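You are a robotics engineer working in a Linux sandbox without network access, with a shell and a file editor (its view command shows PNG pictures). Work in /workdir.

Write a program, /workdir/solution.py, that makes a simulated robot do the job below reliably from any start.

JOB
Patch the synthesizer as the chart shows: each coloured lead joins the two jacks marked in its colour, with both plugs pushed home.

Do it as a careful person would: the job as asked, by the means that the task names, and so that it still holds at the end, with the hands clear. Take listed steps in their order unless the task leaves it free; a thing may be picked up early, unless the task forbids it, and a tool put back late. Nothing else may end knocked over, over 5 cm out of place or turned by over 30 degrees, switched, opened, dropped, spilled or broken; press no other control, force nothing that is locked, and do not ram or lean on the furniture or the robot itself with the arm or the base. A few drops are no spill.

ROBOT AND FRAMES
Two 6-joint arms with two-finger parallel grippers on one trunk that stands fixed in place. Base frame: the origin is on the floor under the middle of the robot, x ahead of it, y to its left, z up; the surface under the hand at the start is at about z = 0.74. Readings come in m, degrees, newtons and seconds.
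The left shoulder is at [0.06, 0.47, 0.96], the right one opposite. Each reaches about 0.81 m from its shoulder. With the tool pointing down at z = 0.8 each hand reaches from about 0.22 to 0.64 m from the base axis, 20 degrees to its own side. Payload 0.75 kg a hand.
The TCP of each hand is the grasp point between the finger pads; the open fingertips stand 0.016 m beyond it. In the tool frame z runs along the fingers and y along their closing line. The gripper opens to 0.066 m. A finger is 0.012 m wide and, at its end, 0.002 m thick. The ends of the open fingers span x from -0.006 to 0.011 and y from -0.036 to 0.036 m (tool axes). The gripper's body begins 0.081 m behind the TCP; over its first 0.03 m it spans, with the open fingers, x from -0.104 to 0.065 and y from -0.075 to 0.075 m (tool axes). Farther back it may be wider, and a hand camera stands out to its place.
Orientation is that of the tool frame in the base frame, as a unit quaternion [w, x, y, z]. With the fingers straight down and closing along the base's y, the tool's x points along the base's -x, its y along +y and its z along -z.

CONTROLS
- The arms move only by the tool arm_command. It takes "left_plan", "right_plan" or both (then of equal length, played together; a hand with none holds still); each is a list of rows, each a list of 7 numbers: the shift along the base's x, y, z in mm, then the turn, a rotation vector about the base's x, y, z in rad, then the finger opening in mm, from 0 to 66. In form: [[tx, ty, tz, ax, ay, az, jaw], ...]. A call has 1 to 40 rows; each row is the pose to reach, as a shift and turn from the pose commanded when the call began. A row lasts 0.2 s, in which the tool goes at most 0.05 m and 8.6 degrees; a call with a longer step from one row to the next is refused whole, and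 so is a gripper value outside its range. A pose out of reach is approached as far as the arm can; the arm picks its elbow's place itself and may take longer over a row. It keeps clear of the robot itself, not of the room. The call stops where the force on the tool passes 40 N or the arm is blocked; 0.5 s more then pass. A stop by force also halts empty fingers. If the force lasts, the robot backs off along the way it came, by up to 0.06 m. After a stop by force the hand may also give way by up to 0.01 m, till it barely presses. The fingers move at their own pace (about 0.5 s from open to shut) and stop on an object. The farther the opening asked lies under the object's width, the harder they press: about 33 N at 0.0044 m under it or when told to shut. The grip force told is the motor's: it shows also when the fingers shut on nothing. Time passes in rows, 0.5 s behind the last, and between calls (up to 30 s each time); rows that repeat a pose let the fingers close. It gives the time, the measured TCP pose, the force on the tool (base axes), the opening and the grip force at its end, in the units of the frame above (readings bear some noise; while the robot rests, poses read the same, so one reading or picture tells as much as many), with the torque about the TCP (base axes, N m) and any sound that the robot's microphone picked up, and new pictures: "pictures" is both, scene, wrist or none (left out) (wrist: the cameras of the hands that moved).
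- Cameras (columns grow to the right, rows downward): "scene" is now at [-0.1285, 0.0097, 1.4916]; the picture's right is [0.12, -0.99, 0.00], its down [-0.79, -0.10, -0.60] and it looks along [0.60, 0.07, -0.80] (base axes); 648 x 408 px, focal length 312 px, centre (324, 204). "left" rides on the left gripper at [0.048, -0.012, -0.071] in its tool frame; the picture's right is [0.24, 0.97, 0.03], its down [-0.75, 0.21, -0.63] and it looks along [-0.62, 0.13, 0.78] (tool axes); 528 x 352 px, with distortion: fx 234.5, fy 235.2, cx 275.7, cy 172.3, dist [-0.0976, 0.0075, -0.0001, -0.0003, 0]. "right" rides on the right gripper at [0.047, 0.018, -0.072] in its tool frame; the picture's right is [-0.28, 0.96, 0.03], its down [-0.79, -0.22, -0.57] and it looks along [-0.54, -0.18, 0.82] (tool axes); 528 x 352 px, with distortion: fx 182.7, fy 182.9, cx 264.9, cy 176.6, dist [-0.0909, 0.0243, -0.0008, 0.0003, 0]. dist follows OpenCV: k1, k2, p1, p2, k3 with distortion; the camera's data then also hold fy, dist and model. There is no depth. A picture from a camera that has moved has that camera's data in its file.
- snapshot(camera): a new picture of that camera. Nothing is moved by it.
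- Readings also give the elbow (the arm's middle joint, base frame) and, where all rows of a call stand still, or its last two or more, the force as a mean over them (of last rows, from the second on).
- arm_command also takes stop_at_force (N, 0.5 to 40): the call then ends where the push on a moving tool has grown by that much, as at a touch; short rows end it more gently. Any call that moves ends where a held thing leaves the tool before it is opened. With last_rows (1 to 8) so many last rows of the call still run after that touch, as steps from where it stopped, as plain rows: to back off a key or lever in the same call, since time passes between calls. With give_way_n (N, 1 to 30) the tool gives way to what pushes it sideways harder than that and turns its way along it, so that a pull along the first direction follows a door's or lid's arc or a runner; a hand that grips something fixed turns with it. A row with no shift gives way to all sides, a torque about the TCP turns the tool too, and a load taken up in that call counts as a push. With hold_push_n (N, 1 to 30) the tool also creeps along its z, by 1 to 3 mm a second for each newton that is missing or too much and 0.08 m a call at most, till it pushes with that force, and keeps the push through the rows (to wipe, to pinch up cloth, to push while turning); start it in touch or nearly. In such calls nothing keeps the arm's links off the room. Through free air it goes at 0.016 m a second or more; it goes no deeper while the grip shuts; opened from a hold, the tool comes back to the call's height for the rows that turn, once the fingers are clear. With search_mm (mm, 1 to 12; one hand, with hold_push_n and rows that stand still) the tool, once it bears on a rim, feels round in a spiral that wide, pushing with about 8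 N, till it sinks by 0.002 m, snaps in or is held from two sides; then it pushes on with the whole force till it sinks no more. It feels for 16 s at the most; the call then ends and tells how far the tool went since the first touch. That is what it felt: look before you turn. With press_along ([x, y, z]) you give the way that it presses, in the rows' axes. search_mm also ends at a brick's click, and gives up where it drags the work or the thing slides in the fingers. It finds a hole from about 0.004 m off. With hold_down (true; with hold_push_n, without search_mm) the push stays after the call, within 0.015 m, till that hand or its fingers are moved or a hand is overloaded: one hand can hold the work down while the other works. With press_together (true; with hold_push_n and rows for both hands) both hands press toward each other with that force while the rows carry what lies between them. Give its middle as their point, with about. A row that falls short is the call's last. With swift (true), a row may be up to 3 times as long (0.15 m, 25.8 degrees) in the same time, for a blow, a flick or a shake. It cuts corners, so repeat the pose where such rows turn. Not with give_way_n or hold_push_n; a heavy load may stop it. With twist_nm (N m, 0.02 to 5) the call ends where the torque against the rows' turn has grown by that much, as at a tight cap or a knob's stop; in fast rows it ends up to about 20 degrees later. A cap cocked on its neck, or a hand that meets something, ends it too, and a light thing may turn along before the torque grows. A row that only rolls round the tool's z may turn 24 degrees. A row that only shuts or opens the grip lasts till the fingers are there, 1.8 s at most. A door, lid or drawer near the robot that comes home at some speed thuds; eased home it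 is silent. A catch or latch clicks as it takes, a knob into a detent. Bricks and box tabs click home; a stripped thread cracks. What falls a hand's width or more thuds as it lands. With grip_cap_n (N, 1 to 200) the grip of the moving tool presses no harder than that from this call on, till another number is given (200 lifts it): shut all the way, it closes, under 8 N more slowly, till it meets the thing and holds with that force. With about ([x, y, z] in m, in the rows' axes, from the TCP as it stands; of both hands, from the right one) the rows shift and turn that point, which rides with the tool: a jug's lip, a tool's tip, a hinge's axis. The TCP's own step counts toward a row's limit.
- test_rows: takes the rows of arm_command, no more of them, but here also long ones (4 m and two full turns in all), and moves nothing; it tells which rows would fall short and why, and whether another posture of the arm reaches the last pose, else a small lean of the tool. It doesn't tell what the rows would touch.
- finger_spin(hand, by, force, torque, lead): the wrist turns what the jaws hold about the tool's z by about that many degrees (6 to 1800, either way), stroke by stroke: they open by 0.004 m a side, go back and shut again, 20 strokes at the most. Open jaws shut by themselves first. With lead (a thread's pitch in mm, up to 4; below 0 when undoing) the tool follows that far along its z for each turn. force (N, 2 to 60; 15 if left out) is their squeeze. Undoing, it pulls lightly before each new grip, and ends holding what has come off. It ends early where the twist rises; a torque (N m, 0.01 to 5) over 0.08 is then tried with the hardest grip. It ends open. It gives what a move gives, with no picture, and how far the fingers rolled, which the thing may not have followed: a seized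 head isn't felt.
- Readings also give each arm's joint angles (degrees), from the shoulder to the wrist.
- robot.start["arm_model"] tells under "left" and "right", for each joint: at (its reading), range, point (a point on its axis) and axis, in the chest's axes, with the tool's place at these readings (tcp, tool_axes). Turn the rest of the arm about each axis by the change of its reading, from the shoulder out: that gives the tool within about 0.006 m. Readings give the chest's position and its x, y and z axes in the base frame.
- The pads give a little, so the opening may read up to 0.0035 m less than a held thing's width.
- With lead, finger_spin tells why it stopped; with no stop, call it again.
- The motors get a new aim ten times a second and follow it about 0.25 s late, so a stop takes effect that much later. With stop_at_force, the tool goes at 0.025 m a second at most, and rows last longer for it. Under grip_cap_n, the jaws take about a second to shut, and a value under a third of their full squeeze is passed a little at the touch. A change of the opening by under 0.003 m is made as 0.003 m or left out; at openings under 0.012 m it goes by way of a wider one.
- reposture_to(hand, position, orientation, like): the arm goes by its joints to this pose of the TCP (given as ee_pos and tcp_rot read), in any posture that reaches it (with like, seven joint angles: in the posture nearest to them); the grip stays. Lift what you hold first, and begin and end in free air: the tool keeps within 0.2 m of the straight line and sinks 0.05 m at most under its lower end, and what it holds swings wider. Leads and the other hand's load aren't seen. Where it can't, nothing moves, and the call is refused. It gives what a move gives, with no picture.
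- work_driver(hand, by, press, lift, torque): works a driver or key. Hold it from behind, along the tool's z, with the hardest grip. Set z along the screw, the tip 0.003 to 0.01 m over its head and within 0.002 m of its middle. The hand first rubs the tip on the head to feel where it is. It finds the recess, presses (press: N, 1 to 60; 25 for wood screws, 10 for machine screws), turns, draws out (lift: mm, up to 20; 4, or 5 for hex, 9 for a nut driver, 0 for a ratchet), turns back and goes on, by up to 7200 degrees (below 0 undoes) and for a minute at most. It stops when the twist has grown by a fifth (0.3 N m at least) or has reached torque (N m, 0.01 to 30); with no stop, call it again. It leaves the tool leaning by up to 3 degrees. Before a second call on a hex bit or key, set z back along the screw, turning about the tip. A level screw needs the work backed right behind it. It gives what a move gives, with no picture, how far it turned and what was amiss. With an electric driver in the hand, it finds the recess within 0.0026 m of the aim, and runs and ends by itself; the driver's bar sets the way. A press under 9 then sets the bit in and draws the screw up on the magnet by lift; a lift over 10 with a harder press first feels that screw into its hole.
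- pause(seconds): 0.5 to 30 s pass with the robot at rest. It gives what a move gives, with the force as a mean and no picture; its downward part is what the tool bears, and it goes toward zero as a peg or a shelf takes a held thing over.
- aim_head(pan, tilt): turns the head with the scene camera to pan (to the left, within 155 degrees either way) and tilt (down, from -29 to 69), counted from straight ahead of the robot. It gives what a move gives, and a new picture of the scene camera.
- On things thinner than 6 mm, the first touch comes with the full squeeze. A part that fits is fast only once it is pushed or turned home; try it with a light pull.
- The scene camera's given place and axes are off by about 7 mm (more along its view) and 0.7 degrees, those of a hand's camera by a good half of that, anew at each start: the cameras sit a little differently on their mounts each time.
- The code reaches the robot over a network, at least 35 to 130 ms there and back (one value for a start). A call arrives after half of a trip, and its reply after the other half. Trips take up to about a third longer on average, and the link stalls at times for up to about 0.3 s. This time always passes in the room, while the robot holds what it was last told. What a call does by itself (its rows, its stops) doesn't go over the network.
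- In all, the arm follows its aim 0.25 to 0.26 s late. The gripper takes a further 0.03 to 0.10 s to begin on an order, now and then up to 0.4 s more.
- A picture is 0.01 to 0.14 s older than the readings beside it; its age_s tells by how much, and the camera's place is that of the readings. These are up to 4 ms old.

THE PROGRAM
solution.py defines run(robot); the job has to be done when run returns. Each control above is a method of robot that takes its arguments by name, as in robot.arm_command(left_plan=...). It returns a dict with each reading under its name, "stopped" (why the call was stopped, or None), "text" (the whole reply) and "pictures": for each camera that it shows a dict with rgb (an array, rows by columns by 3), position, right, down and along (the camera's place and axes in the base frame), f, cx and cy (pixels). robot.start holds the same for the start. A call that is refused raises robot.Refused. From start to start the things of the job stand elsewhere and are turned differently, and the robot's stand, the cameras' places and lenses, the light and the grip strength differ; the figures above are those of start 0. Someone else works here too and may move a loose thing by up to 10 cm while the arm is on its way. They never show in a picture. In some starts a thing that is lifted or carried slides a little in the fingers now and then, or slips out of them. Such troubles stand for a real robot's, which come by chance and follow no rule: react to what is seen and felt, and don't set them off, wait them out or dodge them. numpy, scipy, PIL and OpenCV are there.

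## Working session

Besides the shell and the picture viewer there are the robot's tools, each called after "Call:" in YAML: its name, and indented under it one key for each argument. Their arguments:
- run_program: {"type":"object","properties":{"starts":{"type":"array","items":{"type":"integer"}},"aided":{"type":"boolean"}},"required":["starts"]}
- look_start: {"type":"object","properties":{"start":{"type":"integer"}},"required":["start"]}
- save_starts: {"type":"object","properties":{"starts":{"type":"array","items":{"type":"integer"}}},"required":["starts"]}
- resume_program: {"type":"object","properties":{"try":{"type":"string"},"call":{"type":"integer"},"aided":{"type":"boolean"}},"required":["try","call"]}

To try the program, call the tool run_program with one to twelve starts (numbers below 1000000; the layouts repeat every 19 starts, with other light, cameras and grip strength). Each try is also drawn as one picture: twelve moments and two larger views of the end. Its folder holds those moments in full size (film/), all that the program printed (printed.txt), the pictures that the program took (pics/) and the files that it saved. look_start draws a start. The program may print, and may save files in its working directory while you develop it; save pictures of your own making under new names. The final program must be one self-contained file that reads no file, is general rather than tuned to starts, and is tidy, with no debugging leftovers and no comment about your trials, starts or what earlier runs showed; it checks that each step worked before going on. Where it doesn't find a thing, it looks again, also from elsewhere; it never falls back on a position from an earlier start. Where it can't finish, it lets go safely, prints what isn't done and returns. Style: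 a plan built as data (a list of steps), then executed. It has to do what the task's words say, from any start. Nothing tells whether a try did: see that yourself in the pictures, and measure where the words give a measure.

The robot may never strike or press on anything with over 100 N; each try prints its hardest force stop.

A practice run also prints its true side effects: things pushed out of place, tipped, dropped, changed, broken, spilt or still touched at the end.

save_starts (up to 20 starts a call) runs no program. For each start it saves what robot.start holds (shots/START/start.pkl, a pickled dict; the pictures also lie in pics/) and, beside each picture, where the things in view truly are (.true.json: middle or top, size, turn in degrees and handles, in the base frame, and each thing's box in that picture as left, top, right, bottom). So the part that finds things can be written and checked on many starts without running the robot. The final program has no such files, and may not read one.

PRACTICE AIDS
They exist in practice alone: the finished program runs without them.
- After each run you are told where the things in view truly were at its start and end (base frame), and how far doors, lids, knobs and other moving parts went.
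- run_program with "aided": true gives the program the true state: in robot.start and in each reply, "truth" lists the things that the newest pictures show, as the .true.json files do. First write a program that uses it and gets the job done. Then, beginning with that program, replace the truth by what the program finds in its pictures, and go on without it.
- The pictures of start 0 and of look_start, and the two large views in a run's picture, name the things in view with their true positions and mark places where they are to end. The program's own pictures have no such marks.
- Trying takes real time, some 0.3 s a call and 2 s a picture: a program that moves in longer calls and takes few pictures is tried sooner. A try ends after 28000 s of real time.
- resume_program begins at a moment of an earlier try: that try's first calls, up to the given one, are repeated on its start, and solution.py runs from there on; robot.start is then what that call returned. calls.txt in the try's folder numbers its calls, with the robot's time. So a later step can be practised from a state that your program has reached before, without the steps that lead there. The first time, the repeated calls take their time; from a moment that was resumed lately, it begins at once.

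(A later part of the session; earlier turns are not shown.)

```bash
cd /workdir && cat src/seat.py src/plan.py
```

```text
# ---------------------------------------------------------------------------------------------- plugging in

DIPS = np.array([(0, 0, 0), (0, 0, 0), (2, 0, 0), (-2, 0, 0), (0, 1.8, 0), (0, -1.8, 0)]) / 1000    # ahead and left of the aim


def plan_seating(rig, arm, jack, side, held=None):
    """The heading and slant with which an arm best plugs into a jack, so that the cable falls toward `side`."""
    room = rig.room

    def cost(v):
        home = room.home(jack, v[:, 0])
        tool = grasp(home, READY, v[:, 1]) if held is None else home @ inverse(held)
        return (arm_crowding(room, arm, arm.kin.solve(tool), 22) + arm.kin.strain(arm.kin.solve(shifted(tool, UP * 0.1)))
                + ((v[:, 0] - side) / 0.8) ** 2 + ((v[:, 1] - 0.4) / 0.15) ** 2)

    return minimise(cost, [bearing(room.jacks[jack] - arm.kin.shoulder), 0.4], [0.7, 0.12], 200, 5)


class Seating:
    """One plug's way into one jack."""

    def __init__(self, rig, arm, colour, jack, side):
        self.rig, self.arm, self.colour, self.pin = rig, arm, colour, PIN_LENGTH * rig.room.size
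        self.forward = plan_seating(rig, arm, jack, side, arm.held)[0][0]
        self.home = rig.room.home(jack, self.forward)
        self.fix = pose()                    # turns the arm's own idea of a pose into the true one
        self.aim, self.steer = None, None    # joint aims with the tip at the jack's mouth, and their change as it shifts
        self.entry = None                    # the tool's pose as the tip came to the panel

    def over(self, height, aside=0.0):
        """The tool pose with the plug's tip this high over the jack."""
        return inverse(self.fix) @ shifted(self.home, UP * (self.pin + height) + aside) @ inverse(self.arm.held)

    @property
    def tip(self):
        return apply(self.fix @ self.arm.tool @ self.arm.held, UP * self.pin) - self.home[:3, 3]

    def see_jacks(self):
        view = self.rig.look(self.arm)
        seen = sight_panel(view.at(self.fix @ view.place), self.rig.room.panel, self.rig.room.size, (0.005, 0.003))
        if seen:
            self.fix = seen[0].place @ inverse(view.place)
        return bool(seen)

    def take_aim(self):
        """Come down over the jack, and work out how to steer the tip from there with the sticky waist at rest."""
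        rig, arm, seen = self.rig, self.arm, False
        rig.go(arm, self.over(0.04))
        slid = see_held(rig, arm, self.colour)
        if slid is None or slid > 0.0008:
            return False
        for height in (0.022, 0.008):
            rig.go(arm, self.over(height))
            seen |= self.see_jacks()
        if not seen:
            raise Trouble("the %s camera does not see the jacks" % arm.hand)
        axes, pivots = arm.kin.axes(arm.q)
        slope = np.hstack([np.cross(axes, apply(arm.tool @ arm.held, UP * self.pin) - pivots), 0.02 * axes])
        self.steer = np.pad(np.linalg.pinv(slope[1:])[:3], ((0, 0), (1, 0)))
        self.aim = np.r_[arm.reading[0], arm.kin.solve(arm.aim)[1:]] - self.tip @ self.steer
        return True

    def stroke(self, aside, height):
        """Rise and come straight down to a height; tell what the tip missed that place by."""
        heights = np.r_[0.008, 0.02, np.linspace(0.02, height, 4 + (height < 0))]
        self.rig.command({self.arm: self.arm.kin.forward(self.aim + (aside + np.outer(heights, UP)) @ self.steer)})
        self.entry = shifted(self.arm.tool, -UP * self.tip[2])
        return self.tip - aside - UP * height

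    def find_hole(self):
        """Dip the tip into the jack, after rehearsing the stroke in the air. Dragged, it would turn the plug in the fingers."""
        arm = self.arm
        for attempt, aside in enumerate(DIPS @ about(Z, -self.forward)):
            for rehearsal in range(5):
                miss = self.stroke(aside, 0.006)
                self.aim -= miss @ self.steer * (0.5 if attempt + rehearsal else 0.9)
                if length(miss * [1, 1, 0.4]) < 0.0007:
                    break
            self.stroke(aside, -0.002)
            for force in (6.0, 9.0, 12.0):
                self.press([force] * 2)
                if self.tip[2] < -0.006:
                    return True
            sight = apply(arm.tool @ arm.held, UP * self.pin) - arm.view.eye
            error = sight / sight[2] * np.clip(self.tip[2] + 0.0005, -0.002, 0.003) * 0.8 / (1 + attempt) ** 2
            arm.held, self.aim = shifted(arm.held, -error @ arm.tool[:3, :3]), self.aim + error @ self.steer
        return False

    def press(self, newtons, rocking=0.0):
        """Push down with these forces, one a row, while rocking the plug about the jack."""
        place = apply(inverse(self.fix), self.home[:3, 3])
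        leans = rocking * heading(np.arange(len(newtons)) * 0.8) * np.hanning(len(newtons))[:, None] ** 0.3
        tool = shifted(self.entry, UP * (self.tip[2] - 0.002 * (newtons[-1] > 0 > self.tip[2] + 0.003)))
        path = self.arm.kin.solve(pose(turn(leans), place) @ shifted(tool, -place))
        self.rig.play({self.arm: path}, np.outer(newtons, self.arm.kin.torques(path[0], place, -UP)))

    def push_home(self):
        """Push harder as long as the plug does not go on, until it is heard to snap in."""
        self.rig.snapped, force, stalls = False, 14.0, 0
        for _ in range(16):
            before = self.tip[2]
            self.press([force] * (10 if stalls else 2), 0.015 * min(stalls, 2))
            if self.rig.snapped or stalls > 3 or length(self.tip[:2]) > 0.007:
                break
            if before - self.tip[2] < 0.002:
                spare = 32 - max(force + 2, length(np.array(self.rig.reply[self.arm.hand + "_force"])))
                stalls += spare < 5 and before - self.tip[2] < 0.0007
                force += min(4, spare)
        self.press(np.linspace(force, 0, 5)[1:])
        return self.rig.snapped


def lay_loop(rig, arm, jack, side):
    """Lift the cable and tip it toward `side`, so that it comes down there and not on the free jacks."""
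    room, helper = rig.room, rig.other(arm)
    place = (room.jacks[jack] + room.jacks[room.anchor]) / 2 + 0.04 * heading(side) + UP * 0.19 * room.size
    lean = 0.6 * heading(side + np.pi / 2)[:2]

    def cost(v):
        return (crowding(rig, {arm: holding(arm, upright(v))}, wary=0.02, fixed=parked(helper)) + (length(v[:, 3:5] - lean) / 0.25) ** 2
                + (v[:, 5] - side) ** 2 + (length(apply(upright(v), -UP * TAIL_LENGTH) - place) / 0.03) ** 2)

    values = feasible(cost, [*place, *lean / 2, side / 2], [0.04, 0.04, 0.03, 0.25, 0.25, 0.5], 400)
    travel(rig, {arm: holding(arm, upright(values)), helper: parked(helper)}, 0.15)


def plug_in(rig, arm, colour, jack, side):
    """Put the held plug into a jack and push it until it snaps home."""
    room, helper, seating = rig.room, rig.other(arm), Seating(rig, arm, colour, jack, side)
    if room.anchor is not None:
        lay_loop(rig, arm, jack, side)
    lay = 0.03 * heading(side) * (room.anchor is not None)
    highs = arm.kin.solve(np.array([seating.over(0.09, lay), seating.over(0.09), seating.over(0.07)]))
    high = highs[np.argmin(arm.kin.strain(highs) + [0, 2, 4])]
    travel(rig, {arm: high, helper: plan_waiting(rig, helper, seating.home, high) if helper.hold else parked(helper)}, 0.15)
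    if not (seating.take_aim() and seating.find_hole()):
        rig.go(arm, seating.over(0.06))
        show_plug(rig, arm, colour)
        raise Trouble("the %s plug does not find its jack" % colour)
    if not seating.push_home():
        print("NOT SNAPPED", colour, jack)
    room.seated[jack] = colour
    room.anchor = jack if room.anchor is None else None
    let_go(rig, arm, 23)
    rig.go(arm, shifted(arm.tool, UP * 0.02), shifted(arm.tool, UP * 0.075 - heading(seating.forward) * 0.025))


def plan_waiting(rig, helper, home, high):
    """Joint angles in which the other hand keeps the lead's second plug while the first goes home."""
    room, worker = rig.room, rig.other(helper)
    low = holding(worker, home)

    def cost(v):
        q = holding(helper, upright(v))
        return (crowding(rig, {helper: q}, wary=0.03, fixed=low) + 0.5 * crowding(rig, {helper: q}, wary=0.03, fixed=high)
                + excess(-droop(room, upright(v)), -0.2, 0.15) + (length(v[:, :3] - place) / 0.08) ** 2)

    place = home[:3, 3] + [-0.04, 0.14 * helper.side, 0.13]
    return holding(helper, upright(feasible(cost, [[*place, 0.3 * helper.side, 0.3, -helper.side * a] for a in (0.6, 1.3)],
                                            [0.05, 0.05, 0.03, 0.3, 0.3, 0.4], 400, 10)))


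# ---------------------------------------------------------------------------------------------- the plan

Step = namedtuple("Step", "colour jacks side")    # join these jacks with this lead, its loop lying toward `side`


def loop_points(jacks):
    """Where on the panel the cable between two jacks comes down, and its heading: across them, toward the knobs."""
    first, second = JACKS[list(jacks)]
    along = unit(second - first) * np.sign(second[1] - first[1] + 1e-6)
    across = np.cross(along, UP)
    angles = np.linspace(0.2, np.pi - 0.2, 30)[:, None]
    return (first + second) / 2 + along * np.cos(angles) * length(second - first) / 2 + across * np.sin(angles) * 0.11, bearing(across)


def make_plan(pairs):
    """The steps, in the order in which the cables lie least across jacks that are still to be used."""
    def cover(earlier, later):
        gaps = length(loop_points(pairs[earlier])[0][:, None] - JACKS[list(pairs[later])]).min(axis=0)
        return np.sum(np.exp(-gaps / 0.02))

    covers = {(a, b): cover(a, b) for a in pairs for b in pairs}
    orders = {frozenset(): (0.0, [])}
    for _ in pairs:
        longer = {}
        for done, (cost, order) in orders.items():
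            for colour in pairs.keys() - done:
                option = cost + sum(covers[earlier, colour] for earlier in order), order + [colour]
                longer[done | {colour}] = min(option, longer.get(done | {colour}, option))
        orders = longer
    return [Step(colour, pairs[colour], float(loop_points(pairs[colour])[1])) for colour in orders[frozenset(pairs)][1]]


def assign(rig, step):
    """The arm that does a step's plugging, and its jacks in their order, each with the side that the cable is to fall to."""
    room, side = rig.room, bearing(rig.room.panel[:3, 0]) + step.side

    def tasks(arm):
        jacks = sorted(step.jacks, key=lambda jack: dot(room.jacks[jack], heading(side - arm.side * np.pi / 2)))
        return list(zip(jacks, (0.5 * side - 0.87 * arm.side, side)))

    worker = min(rig.arms, key=lambda arm: sum(plan_seating(rig, arm, *task)[1] for task in tasks(arm)))
    return worker, tasks(worker)


def advance(rig, step, worker, tasks):
    """Do the next thing that a step needs, going by what the hands hold."""
    helper, tasks = rig.other(worker), [(jack, side) for jack, side in tasks if jack not in rig.room.seated]
    if worker.hold is READY and len(tasks) == 2 and not helper.hold:
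        catch_other_end(rig, worker, step.colour)
    elif worker.hold is READY:
        plug_in(rig, worker, step.colour, *tasks[0])
    elif worker.hold and helper.hold:
        let_go(rig, worker, WIDE)
    elif helper.hold:
        hand_over(rig, helper, step.colour, READY, plan_seating(rig, worker, *tasks[0])[0][1])
    elif worker.hold:
        hand_over(rig, worker, step.colour, BY_PIN, PIN_SLANT)
    else:
        pick_up(rig, step.colour, worker)


def recover(rig):
    """After a trouble: note what the hands still hold, and take them back into free air."""
    for arm in rig.arms:
        if arm.hold and not grips(arm, arm.hold, rig.room.size):
            let_go(rig, arm, 25)
        if arm.tool[2, 3] < rig.room.panel[2, 3] + 0.1:
            rig.go(arm, shifted(arm.tool, UP * 0.03 - arm.tool[:3, 2] * 0.03))
        rig.fix_aim(arm)


def carry_out(rig, step):
    troubles, (worker, tasks) = 0, assign(rig, step)
    while troubles < 5 and not all(jack in rig.room.seated for jack in step.jacks):
        try:
            advance(rig, step, worker, tasks)
        except Trouble as trouble:
            print("TROUBLE", trouble)
            troubles += 1
            recover(rig)
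    return troubles < 5
```

```bash
cd /workdir && cat src/arm.py src/room.py
```

```text
# ---------------------------------------------------------------------------------------------- the arms

STIFFNESS = np.array([45.0, 215.0, 220.0, 55.0, 88.0, 15.0])     # N m per rad that a joint lags its aim
STICTION = np.radians([0.31, 0.53, 0.39, 0.09, 0.07, 0.27])       # lag at which a joint begins to move
SAG = np.array([0.0, 0.64, 0.62, 0.73, 0.78, 0.0])               # share of the arm's weight that makes it sag
WIDE = 66.0


class Arm:
    """One arm: where it truly is, what it holds, and the aims that bring its soft, sticky joints to a place."""

    def __init__(self, hand, start):
        self.hand, self.side = hand, 1 if hand == "left" else -1
        self.kin = Kinematics(start["arm_model"][hand], pose(np.array(start["chest axes"]).T, start["chest position"]))
        self.offset, self.way, self.lag_error = np.zeros(6), np.zeros(6), np.zeros((2, 6))
        self.jaw, self.tint = WIDE, Tint()
        self.hold, self.held = None, None    # the kind of hold on a plug, and that plug's pose in the tool's frame
        self.picture = start["pictures"][hand]
        self.update(start)
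        self.told_mount = self.mount = inverse(self.kin.forward(self.reading)) @ View(self.picture).told
        self.guess_aim()

    def update(self, reply):
        joints = self.kin.read(reply[self.hand + "_joint angles"])
        tool = self.kin.forward(joints)
        axes, pivots = self.kin.axes(joints)
        slope = np.cross(axes, tool[:3, 3] - pivots).T
        self.reading = joints + np.linalg.pinv(slope, 0.05) @ (reply[self.hand + "_ee_pos"] - tool[:3, 3])
        self.opening = reply[self.hand + "_opening"]

    def guess_aim(self):
        self.aim, self.aim_known = self.kin.forward(self.reading), False

    @property
    def q(self):
        return self.reading + self.offset

    @property
    def tool(self):
        return self.kin.forward(self.q)

    @property
    def view(self):
        return View(self.picture, self.tool @ self.mount)

    def lag(self, q, way):
        """How far the aim has to lie beyond q for joints that arrive there going this way (-1, 0, 1)."""
        learnt = (self.lag_error[0] * (1 - way) + self.lag_error[1] * (1 + way)) / 2
        return -SAG * self.kin.weight(q) / STIFFNESS + way * STICTION + learnt

    def straight(self, *tools):
        """Joint angles along straight lines through tool poses."""
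        path = [self.q]
        for tool in tools:
            first = self.kin.forward(path[-1])
            change = np.r_[rotvec(tool[:3, :3] @ first[:3, :3].T), tool[:3, 3] - first[:3, 3]]
            count = 1 + int(max(length(change[:3]) / 0.1, length(change[3:]) / 0.015))
            path.extend(self.kin.solve(nudged(first, np.outer(np.arange(1, count + 1) / count, change))))
        if self.kin.leeway(np.array(path[1:])).min() < -0.1 or np.abs(np.diff(path, axis=0)).max() > 1.0:
            raise Trouble("the %s arm cannot go straight there" % self.hand)
        return path[1:]

    def aims(self, path, loads):
        """The poses to command for joint angles and added joint torques."""
        aims, last = [], self.q
        for q, load in zip(path, loads):
            moving = np.abs(q - last) > 0.0012
            self.way = np.where(moving, np.sign(q - last), self.way if aims else 0.0)
            last = np.where(moving, q, last)
            aims.append(self.kin.forward(q - self.offset + self.lag(q, self.way) + load / STIFFNESS))
        return aims

    def row(self, aim):
        return np.r_[(aim[:3, 3] - self.aim[:3, 3]) * 1000, rotvec(aim[:3, :3] @ self.aim[:3, :3].T), self.jaw].tolist()

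    def learn_lag(self, goal):
        """After a free move, take up what the joints that moved fell short by."""
        short = goal - self.q
        for joint in np.nonzero((self.way != 0) & (np.abs(short) < 0.025))[0]:
            self.lag_error[int(self.way[joint] > 0), joint] += 0.08 * short[joint]
        self.lag_error = np.clip(self.lag_error, -0.015, 0.015)


class Rig:
    """Both arms and the head, with what is known of the room."""

    def __init__(self, robot):
        self.robot, self.reply = robot, robot.start
        self.arms = [Arm(hand, robot.start) for hand in ("left", "right")]
        self.head_picture, self.head_error, self.head_tint = robot.start["pictures"]["scene"], pose(), Tint()
        self.room, self.snapped = None, False

    def call(self, control, **arguments):
        try:
            self.reply = getattr(self.robot, control)(**arguments)
        except self.robot.Refused as refusal:
            raise Trouble("%s was refused: %s" % (control, refusal))
        for arm in self.arms:
            arm.update(self.reply)
        self.snapped |= "snap" in str(self.reply.get("heard"))
        return self.reply

    def other(self, arm):
        return self.arms[arm is self.arms[0]]

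    @property
    def scene(self):
        view = View(self.head_picture)
        return view.at(view.told @ self.head_error)

    def look_round(self):
        self.head_picture = self.robot.snapshot(camera="scene")["pictures"]["scene"]
        return self.scene

    def look(self, arm):
        arm.picture = self.robot.snapshot(camera=arm.hand)["pictures"][arm.hand]
        return arm.view

    def shot(self, arm, colour, part=WHOLE, favour=KNOWN):
        return Shot(self.look(arm), arm.tint, colour, self.room.size, part, favour)

    def fix_aim(self, arm):
        """In free air: give the arm an aim in absolute terms, so that it is known exactly."""
        if not arm.aim_known:
            aim = arm.kin.forward(arm.reading + arm.lag(arm.q, np.zeros(6)))
            self.call("reposture_to", hand=arm.hand, position=aim[:3, 3].tolist(),
                      orientation=np.roll(Rotation.from_matrix(aim[:3, :3]).as_quat(), 1).tolist(),
                      like=list(self.reply[arm.hand + "_joint angles"]))
            arm.aim, arm.aim_known = aim, True

    def command(self, aims):
        """Send one aim a row to each of the given arms."""
        plans = {arm.hand + "_plan": [arm.row(aim) for aim in aims[arm]] for arm in aims}
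        steps = np.diff(list(plans.values()), axis=1, prepend=0)
        reply = self.call("arm_command", swift=bool(np.any((length(steps[..., :3]) > 48) | (length(steps[..., 3:6]) > 0.145))), **plans)
        for arm in aims:
            arm.aim = aims[arm][-1]
            if reply["stopped"]:
                arm.guess_aim()
        if reply["stopped"]:
            raise Trouble("a move was stopped: %s" % reply["stopped"])

    def play(self, paths, loads=0.0):
        """Take arms through one set of joint angles a row."""
        count = max(len(path) for path in paths.values())
        for first in range(0, count, 40):
            part = slice(first, first + 40)
            self.command({arm: arm.aims(path[part], np.broadcast_to(loads, (count, 6))[part]) for arm, path in paths.items()})

    def move(self, paths, speed=0.2, free=True):
        """Take arms along equally many joint waypoints, easing in and out; `speed` is the top speed in m/s."""
        corners = np.array([np.vstack([arm.q, path]) for arm, path in paths.items()]).swapaxes(0, 1)
        dense = np.vstack([corners[:1]] + [np.linspace(a, b, 2 + int(np.abs(b - a).max() / 0.1))[1:]
                                           for a, b in zip(corners, corners[1:])]).swapaxes(0, 1)
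        steps = np.diff([arm.kin.forward(joints) for arm, joints in zip(paths, dense)], axis=1)
        spin = min(0.55, 0.15 + 4 * speed)
        clock = np.r_[0, np.cumsum(1e-6 + np.max([length(steps[..., :3, 3]) / speed,
                                                  length(length(steps[..., :3, :3])) / np.sqrt(2) / spin,
                                                  np.abs(np.diff(dense, axis=1)).max(axis=2) / (1.3 * spin)], axis=(0, 1)))]
        count = int(np.ceil(clock[-1] / 0.2)) + 2
        pace = np.minimum(1, np.minimum(np.arange(1, count + 1) / 2, np.arange(count, 0, -1) / 3 - 0.2))
        times = np.cumsum(pace) / pace.sum() * clock[-1]
        self.play({arm: np.column_stack([np.interp(times, clock, joint) for joint in joints.T])
                   for arm, joints in zip(paths, dense)})
        for arm, path in paths.items():
            if free and arm.aim_known:
                arm.learn_lag(path[-1])

    def go(self, arm, *tools, speed=0.06, free=True):
        self.move({arm: arm.straight(*tools)}, speed, free)

    def grip(self, arm, jaw):
        arm.jaw = float(jaw)
        self.command({arm: [arm.aim]})


# ---------------------------------------------------------------------------------------------- keeping clear

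def finger_balls():
    """Balls that fill a shut finger: x, y, z, radius."""
    balls = []
    for back in (0.001, 0.005, 0.011, 0.019, 0.03, 0.044, 0.06):
        radius = 0.001 + 0.125 * back
        for x in np.linspace(-0.002 - 0.535 * back + radius, 0.008 + 0.293 * back - radius, 3):
            balls.append((x, 0.25 * back, 0.016 - back, radius))
    return np.array(balls)


FINGER = finger_balls()
ROUGH_FINGER = np.array([(3, 2, 8, 8), (0, 7, -12, 16), (-4, 14, -45, 28)]) / 1000
HAND = np.array([(49, 0, -72, 22), (30, 0, -95, 20), (-45, 0, -108, 24), (-82, 0, -107, 29), (0, 0, -135, 35),
                 (0, 0, -170, 32)] + [(0, y, -100, 27) for y in (-54, -18, 18, 54)]) / 1000
PLUG_BALLS = np.array([(0, 0, -19, 6.6), (0, 0, -6, 6.6), (0, 0, 11, 3), (0, 0, 25, 3)]) / 1000
PLATFORM_EDGE, PLATFORM_TOP, WALLS = 0.20, 0.835, 0.66
CABLE_BEND, ARCH_HEIGHT = 0.022, 0.065


def arm_balls(arm, q, jaw, rough):
    """Centres, radii and wished clearances of balls that fill an arm from the elbow on; if rough, with its plug."""
    elbow, wrist, tool = arm.kin.chain(q)
    finger, hand = (ROUGH_FINGER if rough else FINGER) + [0, jaw / 2000, 0, 0], HAND.copy()
    hand[:2, 1] = arm.mount[1, 3]
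    local = np.vstack([finger, finger * [1, -1, 1, 1], hand])
    if rough and arm.hold:
        local = np.vstack([local, np.column_stack([apply(arm.held, PLUG_BALLS[:, :3]), PLUG_BALLS[:, 3]])])
    forearm = wrist[:, None] + np.linspace(0, 0.8, 5)[:, None] * (elbow - wrist)[:, None]
    wished = np.clip(0.0025 - 0.11 * local[:, 2], 0.001, 0.015)
    return np.hstack([apply(tool, local[:, :3]), forearm]), np.r_[local[:, 3], [0.038] * 5], np.r_[wished, [0.015] * 5]


def hanging(plug, size):
    """Points along a lead that hangs from a plug; the last two are the other plug's front face and tip."""
    tail = -plug[..., :3, 2]
    along = np.r_[0.02, 0.045, 0.07, 0.1, 0.14, 0.18, 0.22, 0.26, CABLE_LENGTH + np.cumsum([0, TAIL_LENGTH, PIN_LENGTH]) * size]
    first = np.arccos(np.clip(-tail[..., 2:], -1, 1))
    angle = 4 * np.arctan(np.tan(first / 4) * np.exp(-along / CABLE_BEND))
    out = 2 * CABLE_BEND * (np.sin(first / 2) - np.sin(angle / 2))
    drop = along - 2 * CABLE_BEND * (np.cos(angle / 2) - np.cos(first / 2))
    return (apply(plug, -UP * TAIL_LENGTH * size)[..., None, :]
            + out[..., None] * unit(tail * LEVEL)[..., None, :] - drop[..., None] * UP)


def slack(plug, mate, size):
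    """How much cable is to spare between the two plugs of a lead."""
    chord = apply(mate, -UP * TAIL_LENGTH * size) - apply(plug, -UP * TAIL_LENGTH * size)
    bends = sum(1 - np.sqrt(0.501 - 0.5 * dot(unit(chord), axis)) for axis in (plug[..., :3, 2], -mate[..., :3, 2]))
    return CABLE_LENGTH - length(chord) - 2 * CABLE_BEND * bends


def spanning(plug, mate, size):
    """Points between which the cable runs from one held plug to the other: taut, and sagging."""
    share = np.linspace(0.1, 0.9, 7)[:, None]
    first, last = (apply(end, -UP * (TAIL_LENGTH * size + CABLE_BEND))[..., None, :] for end in (plug, mate))
    taut = first + share * (last - first)
    return np.hstack([taut, taut - UP * share * (1 - share) * np.sqrt(np.maximum(slack(plug, mate, size), 0))[:, None, None]])


def least_share(points, radii, wished, others, other_radii, other_wished):
    """The least clearance between two sets of balls, as a share of the wished one."""
    squares = dot(points, points)[..., None] + dot(others, others)[:, None] - 2 * points @ others.swapaxes(1, 2)
    return ((np.sqrt(np.abs(squares)) - np.add.outer(radii, other_radii)) / np.add.outer(wished, other_wished)).min(axis=(1, 2))


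def nearness(share):
    """The cost of a clearance that is this share of the wished one."""
    return 4 * np.clip(1 - share, 0, 1) ** 2 + 25 * np.log1p(np.maximum(0.3 - share, 0))


class Room:
    """The synthesizer with the plugs in it, the chart and the table."""

    def __init__(self, panel, size):
        self.panel, self.size = panel, size
        self.chart, self.chart_size = None, 1.0
        self.seated = {}    # jack: colour
        self.anchor = None  # the jack that already holds the lead at hand

    @property
    def table(self):
        return self.panel[2, 3] - CASE_HEIGHT * self.size

    @property
    def jacks(self):
        return apply(self.panel, JACKS * self.size)

    def home(self, jack, forward=0.0):
        """The pose of a plug that is pushed home."""
        return pose(leaning(forward, 0), self.jacks[jack])

    def from_plugs(self, points):
        """Level distance from points to the nearest seated plug."""
        if not self.seated:
            return np.ones(points.shape[:-1])
        places, points = self.jacks[list(self.seated), :2], points[..., :2]
        return np.sqrt(np.abs(dot(points, points) + (dot(places, places) - 2 * points @ places.T).min(axis=-1)))

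    def gap(self, points):
        """Distance from points to the nearest hard thing but the table."""
        local = apply(inverse(self.panel), points) / self.size
        case = box_gap(local, [CASE_FRONT, -CASE_SIDE, -1], [CASE_BACK, CASE_SIDE, 0])
        knobs = box_gap(local, KNOBS[-1] - [0.01, 0.01, 1], KNOBS[0] + [0.01, 0.01, 0.02])
        plugs = box_gap(np.stack([self.from_plugs(points) / self.size, local[..., 2]], -1), -1, [BODY_RADIUS, 0.03])
        chart = box_gap(apply(inverse(self.chart), points) / self.chart_size, [0, -CHART_SIDE, -0.1], [CHART_HEIGHT, CHART_SIDE, 0])
        platform = box_gap(points[..., ::2], -1, [PLATFORM_EDGE, PLATFORM_TOP])
        return np.min([self.size * np.min([case, knobs, plugs], axis=0), chart, platform, WALLS - np.abs(points[..., 1])], axis=0)

    def arch_gap(self, points):
        """Distance from points to the space that the cables of the seated plugs may fill."""
        return np.maximum(self.from_plugs(points) - 0.04, points[..., 2] - self.panel[2, 3] - ARCH_HEIGHT * self.size)

    def shows_table(self, eye, points, panel_too):
        """Which points on the table are not hidden from an eye by the chart (or the synthesizer)."""
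        def crossing(plane, size):
            start, ends = apply(inverse(plane), eye), apply(inverse(plane), points)
            return (start + (ends - start) * start[2] / (start[2] - ends[..., 2:]))[..., :2] / size

        clear = box_gap(crossing(self.chart, self.chart_size), [0, -CHART_SIDE], [CHART_HEIGHT, CHART_SIDE]) > 0.003
        case = box_gap(crossing(self.panel, self.size), [CASE_FRONT - 0.03, -CASE_SIDE], [CASE_BACK, CASE_SIDE]) < 0
        return clear & ~(case & panel_too)


def arm_crowding(room, arm, q, jaw, wary=0.0):
    """How near rows of joint angles bring an arm to its limits and to things; `wary` (m) wishes more room."""
    points, radii, wished = arm_balls(arm, q, jaw, wary)
    gaps = np.minimum(room.gap(points), points[..., 2] - room.table) - radii
    bulk = slice(0 if wary else 2 * len(FINGER), None)
    return (arm.kin.strain(q) + nearness((gaps / (wished + wary)).min(axis=1))
            + excess((radii[bulk] - room.arch_gap(points[:, bulk])).max(axis=1), -wary / 2, 0.025))


def crowding(rig, postures, jaws=None, wary=0.0, fixed=None):
    """The same for postures {arm: joint angles}, with the lead and with the other arm, which stays (or is at `fixed`)."""
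    room, cost, shapes, tools = rig.room, 0.0, {}, {}
    for arm in rig.arms:
        q = np.atleast_2d(postures.get(arm, arm.q if fixed is None else fixed))
        jaw = (jaws or {}).get(arm, max(arm.jaw, arm.opening * 1000))
        points, radii, wished = arm_balls(arm, q, jaw, wary)
        shapes[arm], tools[arm] = (points, radii, wished + 0.001 + wary / 2), arm.kin.forward(q)
        if arm in postures:
            cost = cost + arm_crowding(room, arm, q, jaw, wary)
    if np.min(length(shapes[rig.arms[0]][0][:, 0] - shapes[rig.arms[1]][0][:, 0])) < 0.45:
        cost = cost + nearness(least_share(*shapes[rig.arms[0]], *shapes[rig.arms[1]]))
    plugs = {arm: tools[arm] @ arm.held for arm in rig.arms if arm.hold}
    ends = list(plugs.values()) + ([] if room.anchor is None else [room.home(room.anchor)])
    if len(ends) > 1:
        cable = spanning(*ends[:2], room.size)
        snag = sum(excess(-length(cable - apply(tools[arm], arm.mount[:3, 3])[:, None]).min(axis=1), -0.075, 0.015) for arm in rig.arms)
        return cost + snag + excess(-slack(*ends[:2], room.size), -0.025, 0.02)
    for arm, plug in plugs.items():
        lead = hanging(plug, room.size)
        lead[..., 2] = np.maximum(lead[..., 2], room.table)
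        gaps, cable = np.minimum(room.gap(lead), room.arch_gap(lead)).min(axis=1), lead[:, :None if wary else -3]
        cost = cost + (arm in postures) * np.log1p(excess(-gaps, -0.02 - wary / 2, 0.012))
        cost = cost + 0.3 * nearness(least_share(cable, [CABLE_RADIUS], [0.008], *shapes[rig.other(arm)]))
    return cost


def travel(rig, goals, speed=0.2):
    """Take arms to joint angles {arm: angles} together, on a curve that keeps clear of things."""
    arms, share = list(goals), np.linspace(0, 1, 19)[1:, None]
    bows = np.hstack([3 * share * (1 - share) ** 2, 3 * share ** 2 * (1 - share)])

    def curves(values):
        bulges = values.reshape(-1, len(arms), 2, 6)
        return {arm: arm.q + share * (goals[arm] - arm.q) + bows @ bulges[:, i] for i, arm in enumerate(arms)}

    def along(values, wary=0.02):
        return crowding(rig, {arm: q.reshape(-1, 6) for arm, q in curves(values).items()}, wary=wary).reshape(len(values), -1)

    values = np.zeros(12 * len(arms))
    costs = along(values[None])[0]
    if np.any(costs > 1 + np.maximum(costs[0] * (1 - 4 * share[:, 0] ** 2), costs[-1] * (1 - 4 * (1 - share[:, 0]) ** 2))):
        values = minimise(lambda v: along(v).mean(axis=1) + 0.25 * dot(v, v), values, [0.3] * len(values), 150, 7)[0]
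        if along(values[None], 0.0).max() > 20 + crowding(rig, {arm: arm.q for arm in arms})[0]:
            raise Trouble("there is no clear way for the %s arm" % arms[0].hand)
    rig.move({arm: q[0] for arm, q in curves(values[None]).items()}, speed)


def parked(arm):
    return arm.kin.solve(pose(leaning(-0.2 * arm.side, 0.35), [0.37, 0.42 * arm.side, 1.12]))
```

```bash
cd /workdir && cat src/pick.py src/plug.py
```

```text
# ---------------------------------------------------------------------------------------------- picking a plug up

# Ways to hold a plug: where along it, how far beyond the TCP, the opening before (mm) and the width held.
Hold = namedtuple("Hold", "station depth jaw width")
BY_PIN = Hold(0.020, 0.009, 38.0, 2 * PIN_RADIUS)      # to hand it over
BY_BODY = Hold(-0.013, 0.009, 28.0, 2 * BODY_RADIUS)   # crosswise, as it is lifted from the table
READY = Hold(-0.016, 0.009, 28.0, 2 * BODY_RADIUS)     # along the fingers, to plug it in
Pick = namedtuple("Pick", "cost arm hold plug tool entry jaw")
SCAN_SPOTS = [(x, y * side) for x, y in ((0.04, 0.28), (-0.12, 0.28), (0.2, 0.3), (0.0, 0.09), (-0.13, 0.09), (0.16, 0.1))
              for side in (1, -1)]


def grasp(plug, hold, slant, short=0.0):
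    """The tool pose for a hold from the plug's x side, fingers `slant` off its axis, stopping `short` of it."""
    axes = about(Y, -slant)
    return plug @ pose(axes, vector(short, 0, hold.station) - axes @ [0.002, 0, hold.depth])


def centred(held, hold):
    """A plug's pose in the tool's frame once the fingers have drawn it into their middle plane."""
    axes = about(Y, np.arctan2(held[0, 2], held[2, 2]))
    return pose(axes, apply(held, UP * hold.station) * [1, 0, 1] - axes[:, 2] * hold.station)


def grips(arm, hold, size):
    return -0.0032 < arm.opening - hold.width * size < 0.0015


def close_on(rig, arm, hold, plug, away):
    """Shut the fingers on a plug; if they miss it, draw back along `away`."""
    rig.grip(arm, 0)
    if not grips(arm, hold, rig.room.size):
        rig.grip(arm, 1000 * hold.width + 10)
        rig.go(arm, shifted(arm.tool, away * 0.05))
        raise Trouble("the %s hand missed the plug" % arm.hand)
    arm.hold, arm.held = hold, centred(inverse(arm.tool) @ plug, hold)


def let_go(rig, arm, jaw):
    arm.hold = None
    rig.grip(arm, jaw)


def overlook(rig):
    """Take the arms aside and see from the head where the synthesizer and the chart are now."""
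    room = rig.room
    travel(rig, {arm: parked(arm) for arm in rig.arms})
    view = rig.look_round()
    panel, _, score = find_panel(view, room.panel[2, 3], [room.size])
    if score > 0.35 and length(apply(panel, JACKS) - apply(room.panel, JACKS)).max() > 0.01:
        room.panel = panel
    seen = sight_panel(view, room.panel, room.size, (0.01, 0.01))
    if seen and len(seen[1]) >= 6:
        was, now = room.jacks[seen[1]], view.on_plane(seen[2], room.panel[:3, 3])
        arms, others = was - was.mean(axis=0), now - now.mean(axis=0)
        spin = about(Z, np.cross(arms, others)[:, 2].sum() / dot(arms, others).sum())
        room.panel = pose(spin, now.mean(axis=0) - spin @ was.mean(axis=0)) @ room.panel
    chart, size, score = find_chart(view, rig.head_tint, room.table)
    if score > 0.45:
        room.chart, room.chart_size = chart, size


def thick_spots(room, shot, centre, reach, least, off_panel):
    """Places as high as a lying plug where a shot shows the lead's colour as thick as a plug, the plainest first."""
    step = 0.002
    points = centre * LEVEL + sheet(np.arange(-reach[0], reach[0], step), np.arange(-reach[1], reach[1], step),
                                    room.table + BODY_RADIUS * room.size)
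    top = sample(shot.like, shot.view.project(points)) * (shot.view.depth(points) > 0)
    top = cv2.morphologyEx(top, cv2.MORPH_TOPHAT, np.ones((18, 18)))
    strength = cv2.GaussianBlur(top, (0, 0), 0.004 / step) - cv2.GaussianBlur(top, (0, 0), 0.013 / step)
    strength *= room.shows_table(shot.view.eye, points, off_panel)
    if room.anchor is not None:
        strength *= length(np.cross(unit(points - shot.view.eye), apply(room.home(room.anchor), BODY_MIDDLE) - shot.view.eye)) > 0.014
    peaks = (strength >= cv2.dilate(strength, np.ones((7, 7)))) & (strength > least)
    return points[peaks][np.argsort(-strength[peaks])]


def loose_plugs(room, shots, centre):
    """The plugs that the shots show near a place, as [(pose, score)], best first."""
    dice, found = np.random.default_rng(0), []

    def fitted(middles, axes, spread):
        points = middles + axes * BODY_LENGTH * 0.55
        best = np.argmax(np.mean([shot.scores(points, axes) for shot in shots], axis=0))
        plug, scores = find_plug(shots, pose(frame(axes[best], UP), points[best]), spread)
        return plug, float(np.mean(scores))

    for shot in shots:
        for spot in thick_spots(room, shot, centre, (0.13, 0.13), 0.33, shot.colour == "white" and room.gap(centre) > 0.012)[:6]:
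            sight = unit(shot.view.eye - spot)
            if any(length(np.cross(apply(plug, BODY_MIDDLE) - spot, sight)) < 0.006 for plug, score in found if score > 0.6):
                continue
            plug, score = fitted(spot + dice.normal(size=(500, 3)) * LEVEL * 0.004, heading(dice.uniform(0, 7, 500)), LYING)
            found.append((plug, score))
            if score < 0.7:
                middles = spot + sight / sight[2] * dice.uniform(0, 0.13, (4000, 1))
                plug, other = fitted(middles, unit(dice.normal(size=(4000, 3))), [0.2, 0.2, 0.004, 0.004, 0.004])
                if other > score + 0.1:
                    found[-1] = plug, other
    found.sort(key=lambda entry: -entry[1])
    return [entry for i, entry in enumerate(found) if entry[1] > 0.45 and all(
        length(apply(entry[0], BODY_MIDDLE) - apply(better[0], BODY_MIDDLE)) > 0.011 for better in found[:i])]


def view_spot(rig, arm, spot, colour, aside):
    """A close shot of a place, from `aside` (rad) of the line to the arm's shoulder."""
    outward = bearing(spot - arm.kin.shoulder)
    eye = spot + 0.19 * unit(UP - 0.42 * heading(outward + aside))

    def tools(v):
        axes = turn(v[..., :3] * LEVEL) @ leaning(v[..., 2], 0)
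        return pose(axes, spot - axes[..., 2] * v[..., 3:])

    def cost(v):
        return (crowding(rig, {arm: arm.kin.solve(tools(v))}, wary=0.02) + (v[:, 2] - outward) ** 2
                + (length(apply(tools(v), arm.mount[:3, 3]) - eye) / 0.025) ** 2)

    arm.jaw = WIDE
    travel(rig, {arm: arm.kin.solve(tools(feasible(cost, [0, 0, outward, 0.115], [0.25, 0.25, 0.4, 0.015], 200)))})
    return rig.shot(arm, colour, favour=1)


def feasible(cost, centres, spread, count=600, rounds=8):
    values, least = minimise(cost, centres, spread, count, rounds)
    if least > 60:
        raise Trouble("no posture of the arms was found")
    return values


def plan_picks(rig, arm, hold, plug, shots):
    """Ways for an arm to take a loose plug: straight down, or down where it is thin and then along it, parting its neighbours."""
    usual, thin = [1.4, 0, 0, 0, 0.0015], [(station - hold.station, 12.5) for station in (0.018, -0.042)]
    clutter = [(shot.view, shot.tint.likeness(shot.image, None)) for shot in shots]

    def tools(v):
        slant, roll, twist, along, short = v.T
        pivot = UP * hold.station
        return grasp(plug @ pose(about(Z, roll) @ about(X, twist), pivot + vector(0, 0, along)) @ pose(position=-pivot), hold, slant, short)

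    def cost(v):
        def crowded(along, short, opening):
            return crowding(rig, {arm: arm.kin.solve(tools(v + [0, 0, 0, along, short]))}, {arm: opening})

        landing = apply(tools(v + [0, 0, 0, entry, 0]), tread)
        litter = np.min([sample(image, view.project(landing), 1) for view, image in clutter], axis=0)
        return (np.maximum(crowded(0, 0, max(jaw, 1000 * hold.width + 6)), crowded(entry, 0, jaw) + 1.5 if entry else 0)
                + 0.5 * crowded(entry, 0.045, hold.jaw) + 15 * litter.mean(axis=1) + 1.5 * (jaw < 13)
                + np.sum(((v - usual) / [0.45, 0.15, 0.03 if entry else 0.3, 0.003, 0.0015]) ** 2, axis=1))

    for entry, jaw in [(0, 1000 * hold.width + 10)] + [way for way in thin if abs(way[0]) < 0.04]:
        tread = sheet(np.linspace(-0.004, 0.01, 5), np.outer([-1, 1], jaw / 2000 + np.array([-0.001, 0.001, 0.003])).ravel(),
                      hold.depth + 0.002).reshape(-1, 3)
        values, least = minimise(cost, usual, [0.4, 0.15, 0.03 if entry else 0.3, 0.002, 0.001], 300)
        yield Pick(least, arm, hold, plug, tools(values), entry, jaw)
        if least < 3:
            return


def search_lead(rig, colour, worker):
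    """Look for a loose plug of a lead, first where the head sees its colour, and choose how to take it."""
    room, best, seen = rig.room, None, []
    shot = Shot(rig.scene, rig.head_tint, colour, room.size)
    spots = list(thick_spots(room, shot, vector(0.53, 0, 0), (0.34, 0.6), 0.22, colour == "white")[:4])
    for number, spot in enumerate(spots + [apply(room.panel, vector(x, y, 0.007 - CASE_HEIGHT)) for x, y in SCAN_SPOTS]):
        if best and best.cost < (8 if number < len(spots) else 40):
            break
        on_top = rig.scene.on_plane(rig.scene.project(spot), room.panel[:3, 3]) if number < len(spots) else spot + UP * CASE_HEIGHT
        spot = on_top if room.gap(on_top) < 0.008 else spot
        if any(length(spot - other) < 0.05 for other in seen):
            continue
        seen.append(spot)
        looker = min(rig.arms, key=lambda arm: length(spot - arm.kin.shoulder))
        if length(rig.other(looker).tool[:3, 3] - spot) < 0.35:
            travel(rig, {rig.other(looker): parked(rig.other(looker))})
        shots = [view_spot(rig, looker, spot, colour, aside) for aside in (-0.8, 0.8)]
        for plug, score in loose_plugs(room, shots, spot)[:2]:
            for arm in [arm for arm in rig.arms if length(plug[:3, 3] - arm.kin.shoulder) < 0.78]:
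                for pick in plan_picks(rig, arm, BY_BODY if arm is worker else BY_PIN, plug, shots):
                    pick = pick._replace(cost=pick.cost + excess(-score, -0.8, 0.08) + 2 * (arm is worker))
                    best = pick if best is None or pick.cost < best.cost else best
    if best is None or best.cost > 80:
        raise Trouble("no %s plug was found that can be picked up" % colour)
    return best


def pick_up(rig, colour, worker):
    """Lift a loose plug of a lead: the working hand takes its body, the other hand its pin."""
    overlook(rig)
    _, arm, hold, plug, tool, entry, jaw = search_lead(rig, colour, worker)
    if length(rig.other(arm).tool[:3, 3] - plug[:3, 3]) < 0.35:
        travel(rig, {rig.other(arm): parked(rig.other(arm))})
    relative, away = inverse(plug) @ tool, unit(np.cross(tool[:3, 1], plug[:3, 2]))
    arm.jaw = hold.jaw + 6
    travel(rig, {arm: arm.kin.solve(shifted(tool, away * 0.045))})
    for short in (0.03, 0.014):
        rig.go(arm, shifted(plug @ relative, away * short))
        plug, scores = find_plug([rig.shot(arm, colour)], plug, [0.02, 0.05, 0.0007, 0.002, 0.002])
        if scores[0] < 0.4:
            raise Trouble("the %s plug is no longer where it was seen" % colour)
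    arm.jaw, landing = jaw, shifted(plug @ relative, plug[:3, 2] * entry)
    rig.go(arm, shifted(landing, away * 0.014))
    rig.go(arm, landing, speed=0.03, free=False)
    if abs(entry) > 0.005:
        rig.grip(arm, 1000 * hold.width + 7)
        rig.go(arm, plug @ relative, speed=0.03, free=False)
    if dot((arm.tool - plug @ relative)[:3, 3], away) > 0.006:
        rig.grip(arm, arm.jaw + 14)
        rig.go(arm, shifted(arm.tool, away * 0.045))
        raise Trouble("something lies in the way of the %s plug" % colour)
    close_on(rig, arm, hold, plug, away)
    rig.go(arm, shifted(arm.tool, away * 0.045))


# A plug's frame has its origin in the body's front face and z toward the tip; nominal measures.
PIN_LENGTH, PIN_RADIUS, BODY_LENGTH, BODY_RADIUS, TAIL_LENGTH = 0.028, 0.003, 0.0255, 0.00665, 0.0365
CABLE_RADIUS, CABLE_LENGTH = 0.0021, 0.308
BODY_MIDDLE = np.array([0.0, 0.0, -BODY_LENGTH / 2])
LYING = np.array([0.02, 0.15, 0.001, 0.003, 0.003])    # doubt about a plug that lies flat with its x upward
SIDE, FRONT, REAR = 0, 1, -1
WHOLE, BODY_ONLY, FRONT_ONLY, ENDS_ONLY = (0, 0), (0.001, 1), (-1, -0.007), (-0.022, -0.003)    # the stretch left out


def contour_marks():
    """Places on a plug's outline: (along the axis, radius, kind, sine of the angle round it, is coloured)."""
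    marks = [(s, BODY_RADIUS, SIDE, 1, 1) for s in np.linspace(0.002 - BODY_LENGTH, -0.002, 8)]
    marks += [(-BODY_LENGTH - s, 0.00425 - 0.13 * s, SIDE, 1, 1) for s in (0.005, 0.007, 0.009)]
    marks += [(0, BODY_RADIUS, FRONT, sine, 1) for sine in (0.1, 0.3, 0.62, 0.72, 0.82)]
    marks += [(-BODY_LENGTH, BODY_RADIUS, REAR, sine, 1) for sine in (0.76, 0.84)]
    marks += [(s, PIN_RADIUS, SIDE, 1, 0) for s in np.linspace(0.009, PIN_LENGTH - 0.003, 6)]
    marks += [(PIN_LENGTH, 0.0018, FRONT, sine, 0) for sine in (0.15, 0.45)]
    return np.vstack([marks, np.array(marks) * [1, 1, 1, -1, 1]])


MARKS = contour_marks()
COLOURED, TIP = MARKS[:, 4] > 0, MARKS[:, 0] == PIN_LENGTH
PINCHED = np.abs(MARKS[:, 0] + 0.01) < 0.009                         # hidden by the fingers that hold the body
SHADED = 0.8 * ((MARKS[:, 0] == 0) & (np.abs(MARKS[:, 3]) > 0.5))    # the front face may be too dark to show its colour


def outline(eye, points, axes, size, marks):
    """For plugs seen from `eye`: the marks' places and their outward directions across the line of sight."""
    along, radius, kind, sine = marks[:, 0] * size, marks[:, 1] * size, marks[:, 2], marks[:, 3]
    to_eye = eye - points
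    height = np.sum(to_eye * axes, axis=1, keepdims=True)
    near = to_eye - height * axes
    distance = np.maximum(np.linalg.norm(near, axis=1, keepdims=True), 0.01)
    near = near / distance
    near_rim = (kind * (along - height) > 0) | ((along == 0) & (np.abs(sine) < 0.5))
    cosine = np.where(kind == SIDE, radius / distance, np.sqrt(1 - sine ** 2) * np.where(near_rim, 1, -1))
    sine = np.sign(sine) * np.sqrt(1 - cosine ** 2)
    near, across, axes = near[:, None], np.cross(axes, near)[:, None], axes[:, None]
    radial = cosine[..., None] * near + sine[..., None] * across
    places = points[:, None] + along[:, None] * axes + radius[:, None] * radial
    sight = places - eye
    rim = unit(np.sum(sight * radial, -1, keepdims=True) * axes - np.sum(sight * axes, -1, keepdims=True) * radial)
    rim *= np.sign(np.sum(rim * axes, -1, keepdims=True)) * kind[:, None]
    return places, np.where((kind == SIDE)[:, None], radial, rim)


def varied(plug, changes):
    """Places and axes of a plug after (tilt to x, tilt to y, shift x, y, z) in its own frame, about its body."""
    tilt = length(changes[:, :2])[:, None]
    axes = np.hstack([changes[:, :2] * np.sinc(tilt / np.pi), np.cos(tilt)]) @ plug[:3, :3].T
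    return apply(plug, changes[:, 2:] + BODY_MIDDLE) - axes * BODY_MIDDLE[2], axes


def varied_pose(plug, change):
    points, axes = varied(plug, change[None])
    return pose(frame(axes[0], plug[:3, 0]), points[0])


class Shot:
    """A view made ready for finding the plugs of one colour by the part of them that shows."""

    def __init__(self, view, tint, colour, size, part=WHOLE, favour=1):
        self.view, self.tint, self.size, self.colour, self.part = view, tint, size, colour, part
        self.image = cv2.GaussianBlur(view.rgb.astype(np.float32), (0, 0), 0.7)
        self.like = tint.likeness(self.image, colour, favour)
        self.layers = np.dstack([np.sqrt(self.image + 10), self.like])
        down, right = np.gradient(self.layers[..., :3], axis=(0, 1))
        energy = dot(right, right) + dot(down, down)
        self.grain = (np.dstack([dot(right, right) - dot(down, down), 2 * dot(right, down)])
                      / (0.7 * energy + 0.5 * cv2.GaussianBlur(energy, (0, 0), 1.5) + 0.05)[..., None])

    def shows(self, stations):
        return (stations <= self.part[0]) | (stations >= self.part[1])

    def scores(self, points, axes):
        """From 0 to 1: how much of each plug's outline is an edge, with the lead's colour inside the body."""
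        def core(*stations):
            stations = np.array(stations)[self.shows(np.array(stations)), None] * self.size
            return sample(self.like, self.view.project(points[:, None] + stations * axes[:, None])).mean(axis=1)

        some = np.nonzero(self.shows(MARKS[:, 0]))[0][1::2]
        places, outward = outline(self.view.eye, points, axes, self.size, MARKS[some])
        step = np.maximum(0.0016, 1.2 * length(points - self.view.eye) / self.view.f[0])[:, None, None]
        inner, outer = (sample(self.layers, self.view.project(places + way * step * outward)) for way in (-1, 1))
        contrast = np.sum((inner[..., :3] - outer[..., :3]) ** 2, axis=-1)
        contrast = contrast / (contrast + 0.7)
        border = contrast if self.colour == "white" else 0.25 * contrast + 0.75 * (1 - outer[..., 3])
        body = (np.maximum(inner[..., 3], SHADED[some]) * border)[:, COLOURED[some]].mean(axis=1)
        body = (0.75 * body + 0.25) * core(-0.033, -0.028, -0.02, -0.012, -0.005)
        if self.part is BODY_ONLY:
            return body
        pin = 0.5 * contrast[:, ~(COLOURED | TIP)[some]].mean(axis=1) + 0.5 * contrast[:, TIP[some]].mean(axis=1)
        bare = 1 - 0.3 * core(0.012, 0.018, 0.024) * (self.colour != "white")
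        return body * bare * (1 + (pin - 0.8) * (0.8 if self.part is FRONT_ONLY else 0.2))

    def merits(self, points, axes):
        """The scores, weighted by how exactly edges run along each outline."""
        some = np.nonzero(self.shows(MARKS[:, 0]) & ~(PINCHED & (self.part is BODY_ONLY)))[0]
        places, outward = outline(self.view.eye, points, axes, self.size, MARKS[some])
        pixels = self.view.project(places)
        right, down = np.moveaxis(unit(self.view.project(places + 0.001 * outward) - pixels), -1, 0)
        along = dot(sample(self.grain, pixels), np.stack([right ** 2 - down ** 2, 2 * right * down], -1))
        sharpness = np.average(along, axis=1, weights=1 + 0.5 * ~COLOURED[some])
        return self.scores(points, axes) * (1 + (sharpness - 0.5) * (1.5 if self.colour == "white" else 0.6))

    def edges(self, plug, reach):
        """Edges near the outline: places, outward directions, how far out each lies, a pixel's size there, trust."""
        places, outward = (a[0] for a in outline(self.view.eye, plug[None, :3, 3], plug[None, :3, 2], self.size, MARKS))
        pixels = self.view.project(places)
        normals = self.view.project(places + 0.001 * outward) - pixels
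        scale = 0.001 / (np.linalg.norm(normals, axis=1) + 1e-6)
        offsets = np.arange(-14, 15) * 0.5
        lines = sample(np.dstack([self.image, self.like]), pixels[:, None] + offsets[:, None] * unit(normals)[:, None])
        slope = np.linalg.norm(lines[:, 5:-3, :3] - lines[:, 3:-5, :3], axis=-1)
        inner = np.maximum(lines[:, :-8, 3], SHADED[:, None])
        outer = lines[:, 8:, 3] * (0.3 if self.colour == "white" else 0.9)
        fitting = np.where(COLOURED[:, None], inner * (1 - outer), 0.5)
        peaks = (slope > np.roll(slope, 1, axis=1)) & (slope >= np.roll(slope, -1, axis=1))
        merit = peaks * fitting * slope ** 2 / (slope ** 2 + 100) * np.exp(-0.5 * (offsets[4:-4] / reach) ** 2)
        rows, best = np.arange(len(MARKS)), 1 + np.argmax(merit[:, 1:-1], axis=1)
        found = offsets[4 + best] + 0.5 * vertex(slope[rows, best - 1], slope[rows, best], slope[rows, best + 1])
        seen = self.view.inside(pixels, 5) & (self.view.depth(places) > 0.02) & self.shows(MARKS[:, 0])
        return places, outward, found * scale, scale, merit[rows, best] * seen * ~(PINCHED & (self.part is BODY_ONLY))


def search_plug(shots, guess, spread):
    """The change to a guessed plug pose that best matches the shots; `spread` is the guess's doubt."""
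    def merit(changes):
        return np.mean([shot.merits(*varied(guess, changes)) for shot in shots], axis=0) - 0.008 * length(changes / spread) ** 2

    dice, eye = np.random.default_rng(0), apply(inverse(guess), shots[0].view.eye)
    changes = dice.normal(size=(6000 if max(spread[2:]) > 0.01 else 1200, 5)) * spread * 1.3
    merits, step = merit(changes), np.minimum(spread, [0.15, 0.15, 0.002, 0.002, 0.002])
    for count, shrink in zip((40, 30, 20, 14, 10, 6, 3, 2), np.geomspace(0.8, 0.15, 8)):
        moves = dice.normal(size=(count, 320 // count, 5)) * step * shrink
        changes = changes[np.argsort(-merits)[:count], None]
        moves[..., 2:] += unit(changes[..., 2:] - eye) * dice.normal(size=moves[..., :1].shape) * min(spread[2:]) * shrink * 1.5
        moves[:, 0] = 0
        merits = merit((changes + moves).reshape(-1, 5)).reshape(count, -1)
        changes, merits = (changes + moves)[np.arange(count), merits.argmax(axis=1)], merits.max(axis=1)
    return changes[np.argmax(merits)]


def refine_plug(shots, guess, spread, change, slack=0.001):
    """Fit the outline to the edges. All shots but the first may be out of place by `slack`."""
    doubt = np.r_[spread, np.tile([0.25, slack, slack, slack], len(shots))]
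    doubt[6:9] = 1e-6
    values = np.r_[change, np.zeros(4 * len(shots))]
    plug, shifts = varied_pose(guess, change), np.random.default_rng(0).normal(size=(200, 3)) * 1.5
    for first, shot in zip(range(10, len(values), 4), shots[1:]):
        merit = shot.scores(plug[:3, 3] + shifts * slack, np.tile(plug[:3, 2], (len(shifts), 1))) - 0.015 * dot(shifts, shifts)
        values[first:first + 3] = shifts[np.argmax(merit)] * slack
    for reach in (3.0, 3.0, 2.0, 2.0, 1.3, 1.0, 1.0):
        plug = varied_pose(guess, values[:5])
        axis = plug[:3, 2]
        spins = np.cross(axis, varied(guess, values[:5] + 1e-4 * np.eye(5)[:2])[1]) / 1e-4
        firmness, pull = np.diag(doubt ** -2.0), -values / doubt ** 2
        for first, shot in zip(range(5, len(values), 4), shots):
            shown = shifted(plug, values[first + 1:first + 4])
            places, outward, miss, scale, trust = shot.edges(shown, reach)
            slope = np.zeros((len(MARKS), len(values)))
            slope[:, :2], slope[:, 2:5] = np.cross(places - apply(shown, BODY_MIDDLE), outward) @ spins.T, outward @ guess[:3, :3]
            slope[:, first], slope[:, first + 1:first + 4] = scale * COLOURED, outward
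            miss = miss - values[first] * slope[:, first]
            trust = trust * (COLOURED | TIP | (reach < 1.5) | (shot.part is not WHOLE))
            weight = trust / (0.4 * scale) ** 2 / (1 + (miss / scale / (0.5 * reach)) ** 2)
            firmness, pull = firmness + slope.T * weight @ slope, pull + slope.T * weight @ miss
        values = values + np.linalg.solve(firmness, pull)
    return varied_pose(guess, values[:5])


def find_plug(shots, guess, spread, slack=0.001):
    """The pose of the plug near a guess, and how well each shot shows it."""
    spread = np.asarray(spread, float)
    plug = refine_plug(shots, guess, spread, search_plug(shots[:1] if slack > 0.002 else shots, guess, spread), slack)
    return plug, [float(shot.scores(plug[None, :3, 3], plug[None, :3, 2])[0]) for shot in shots]
```

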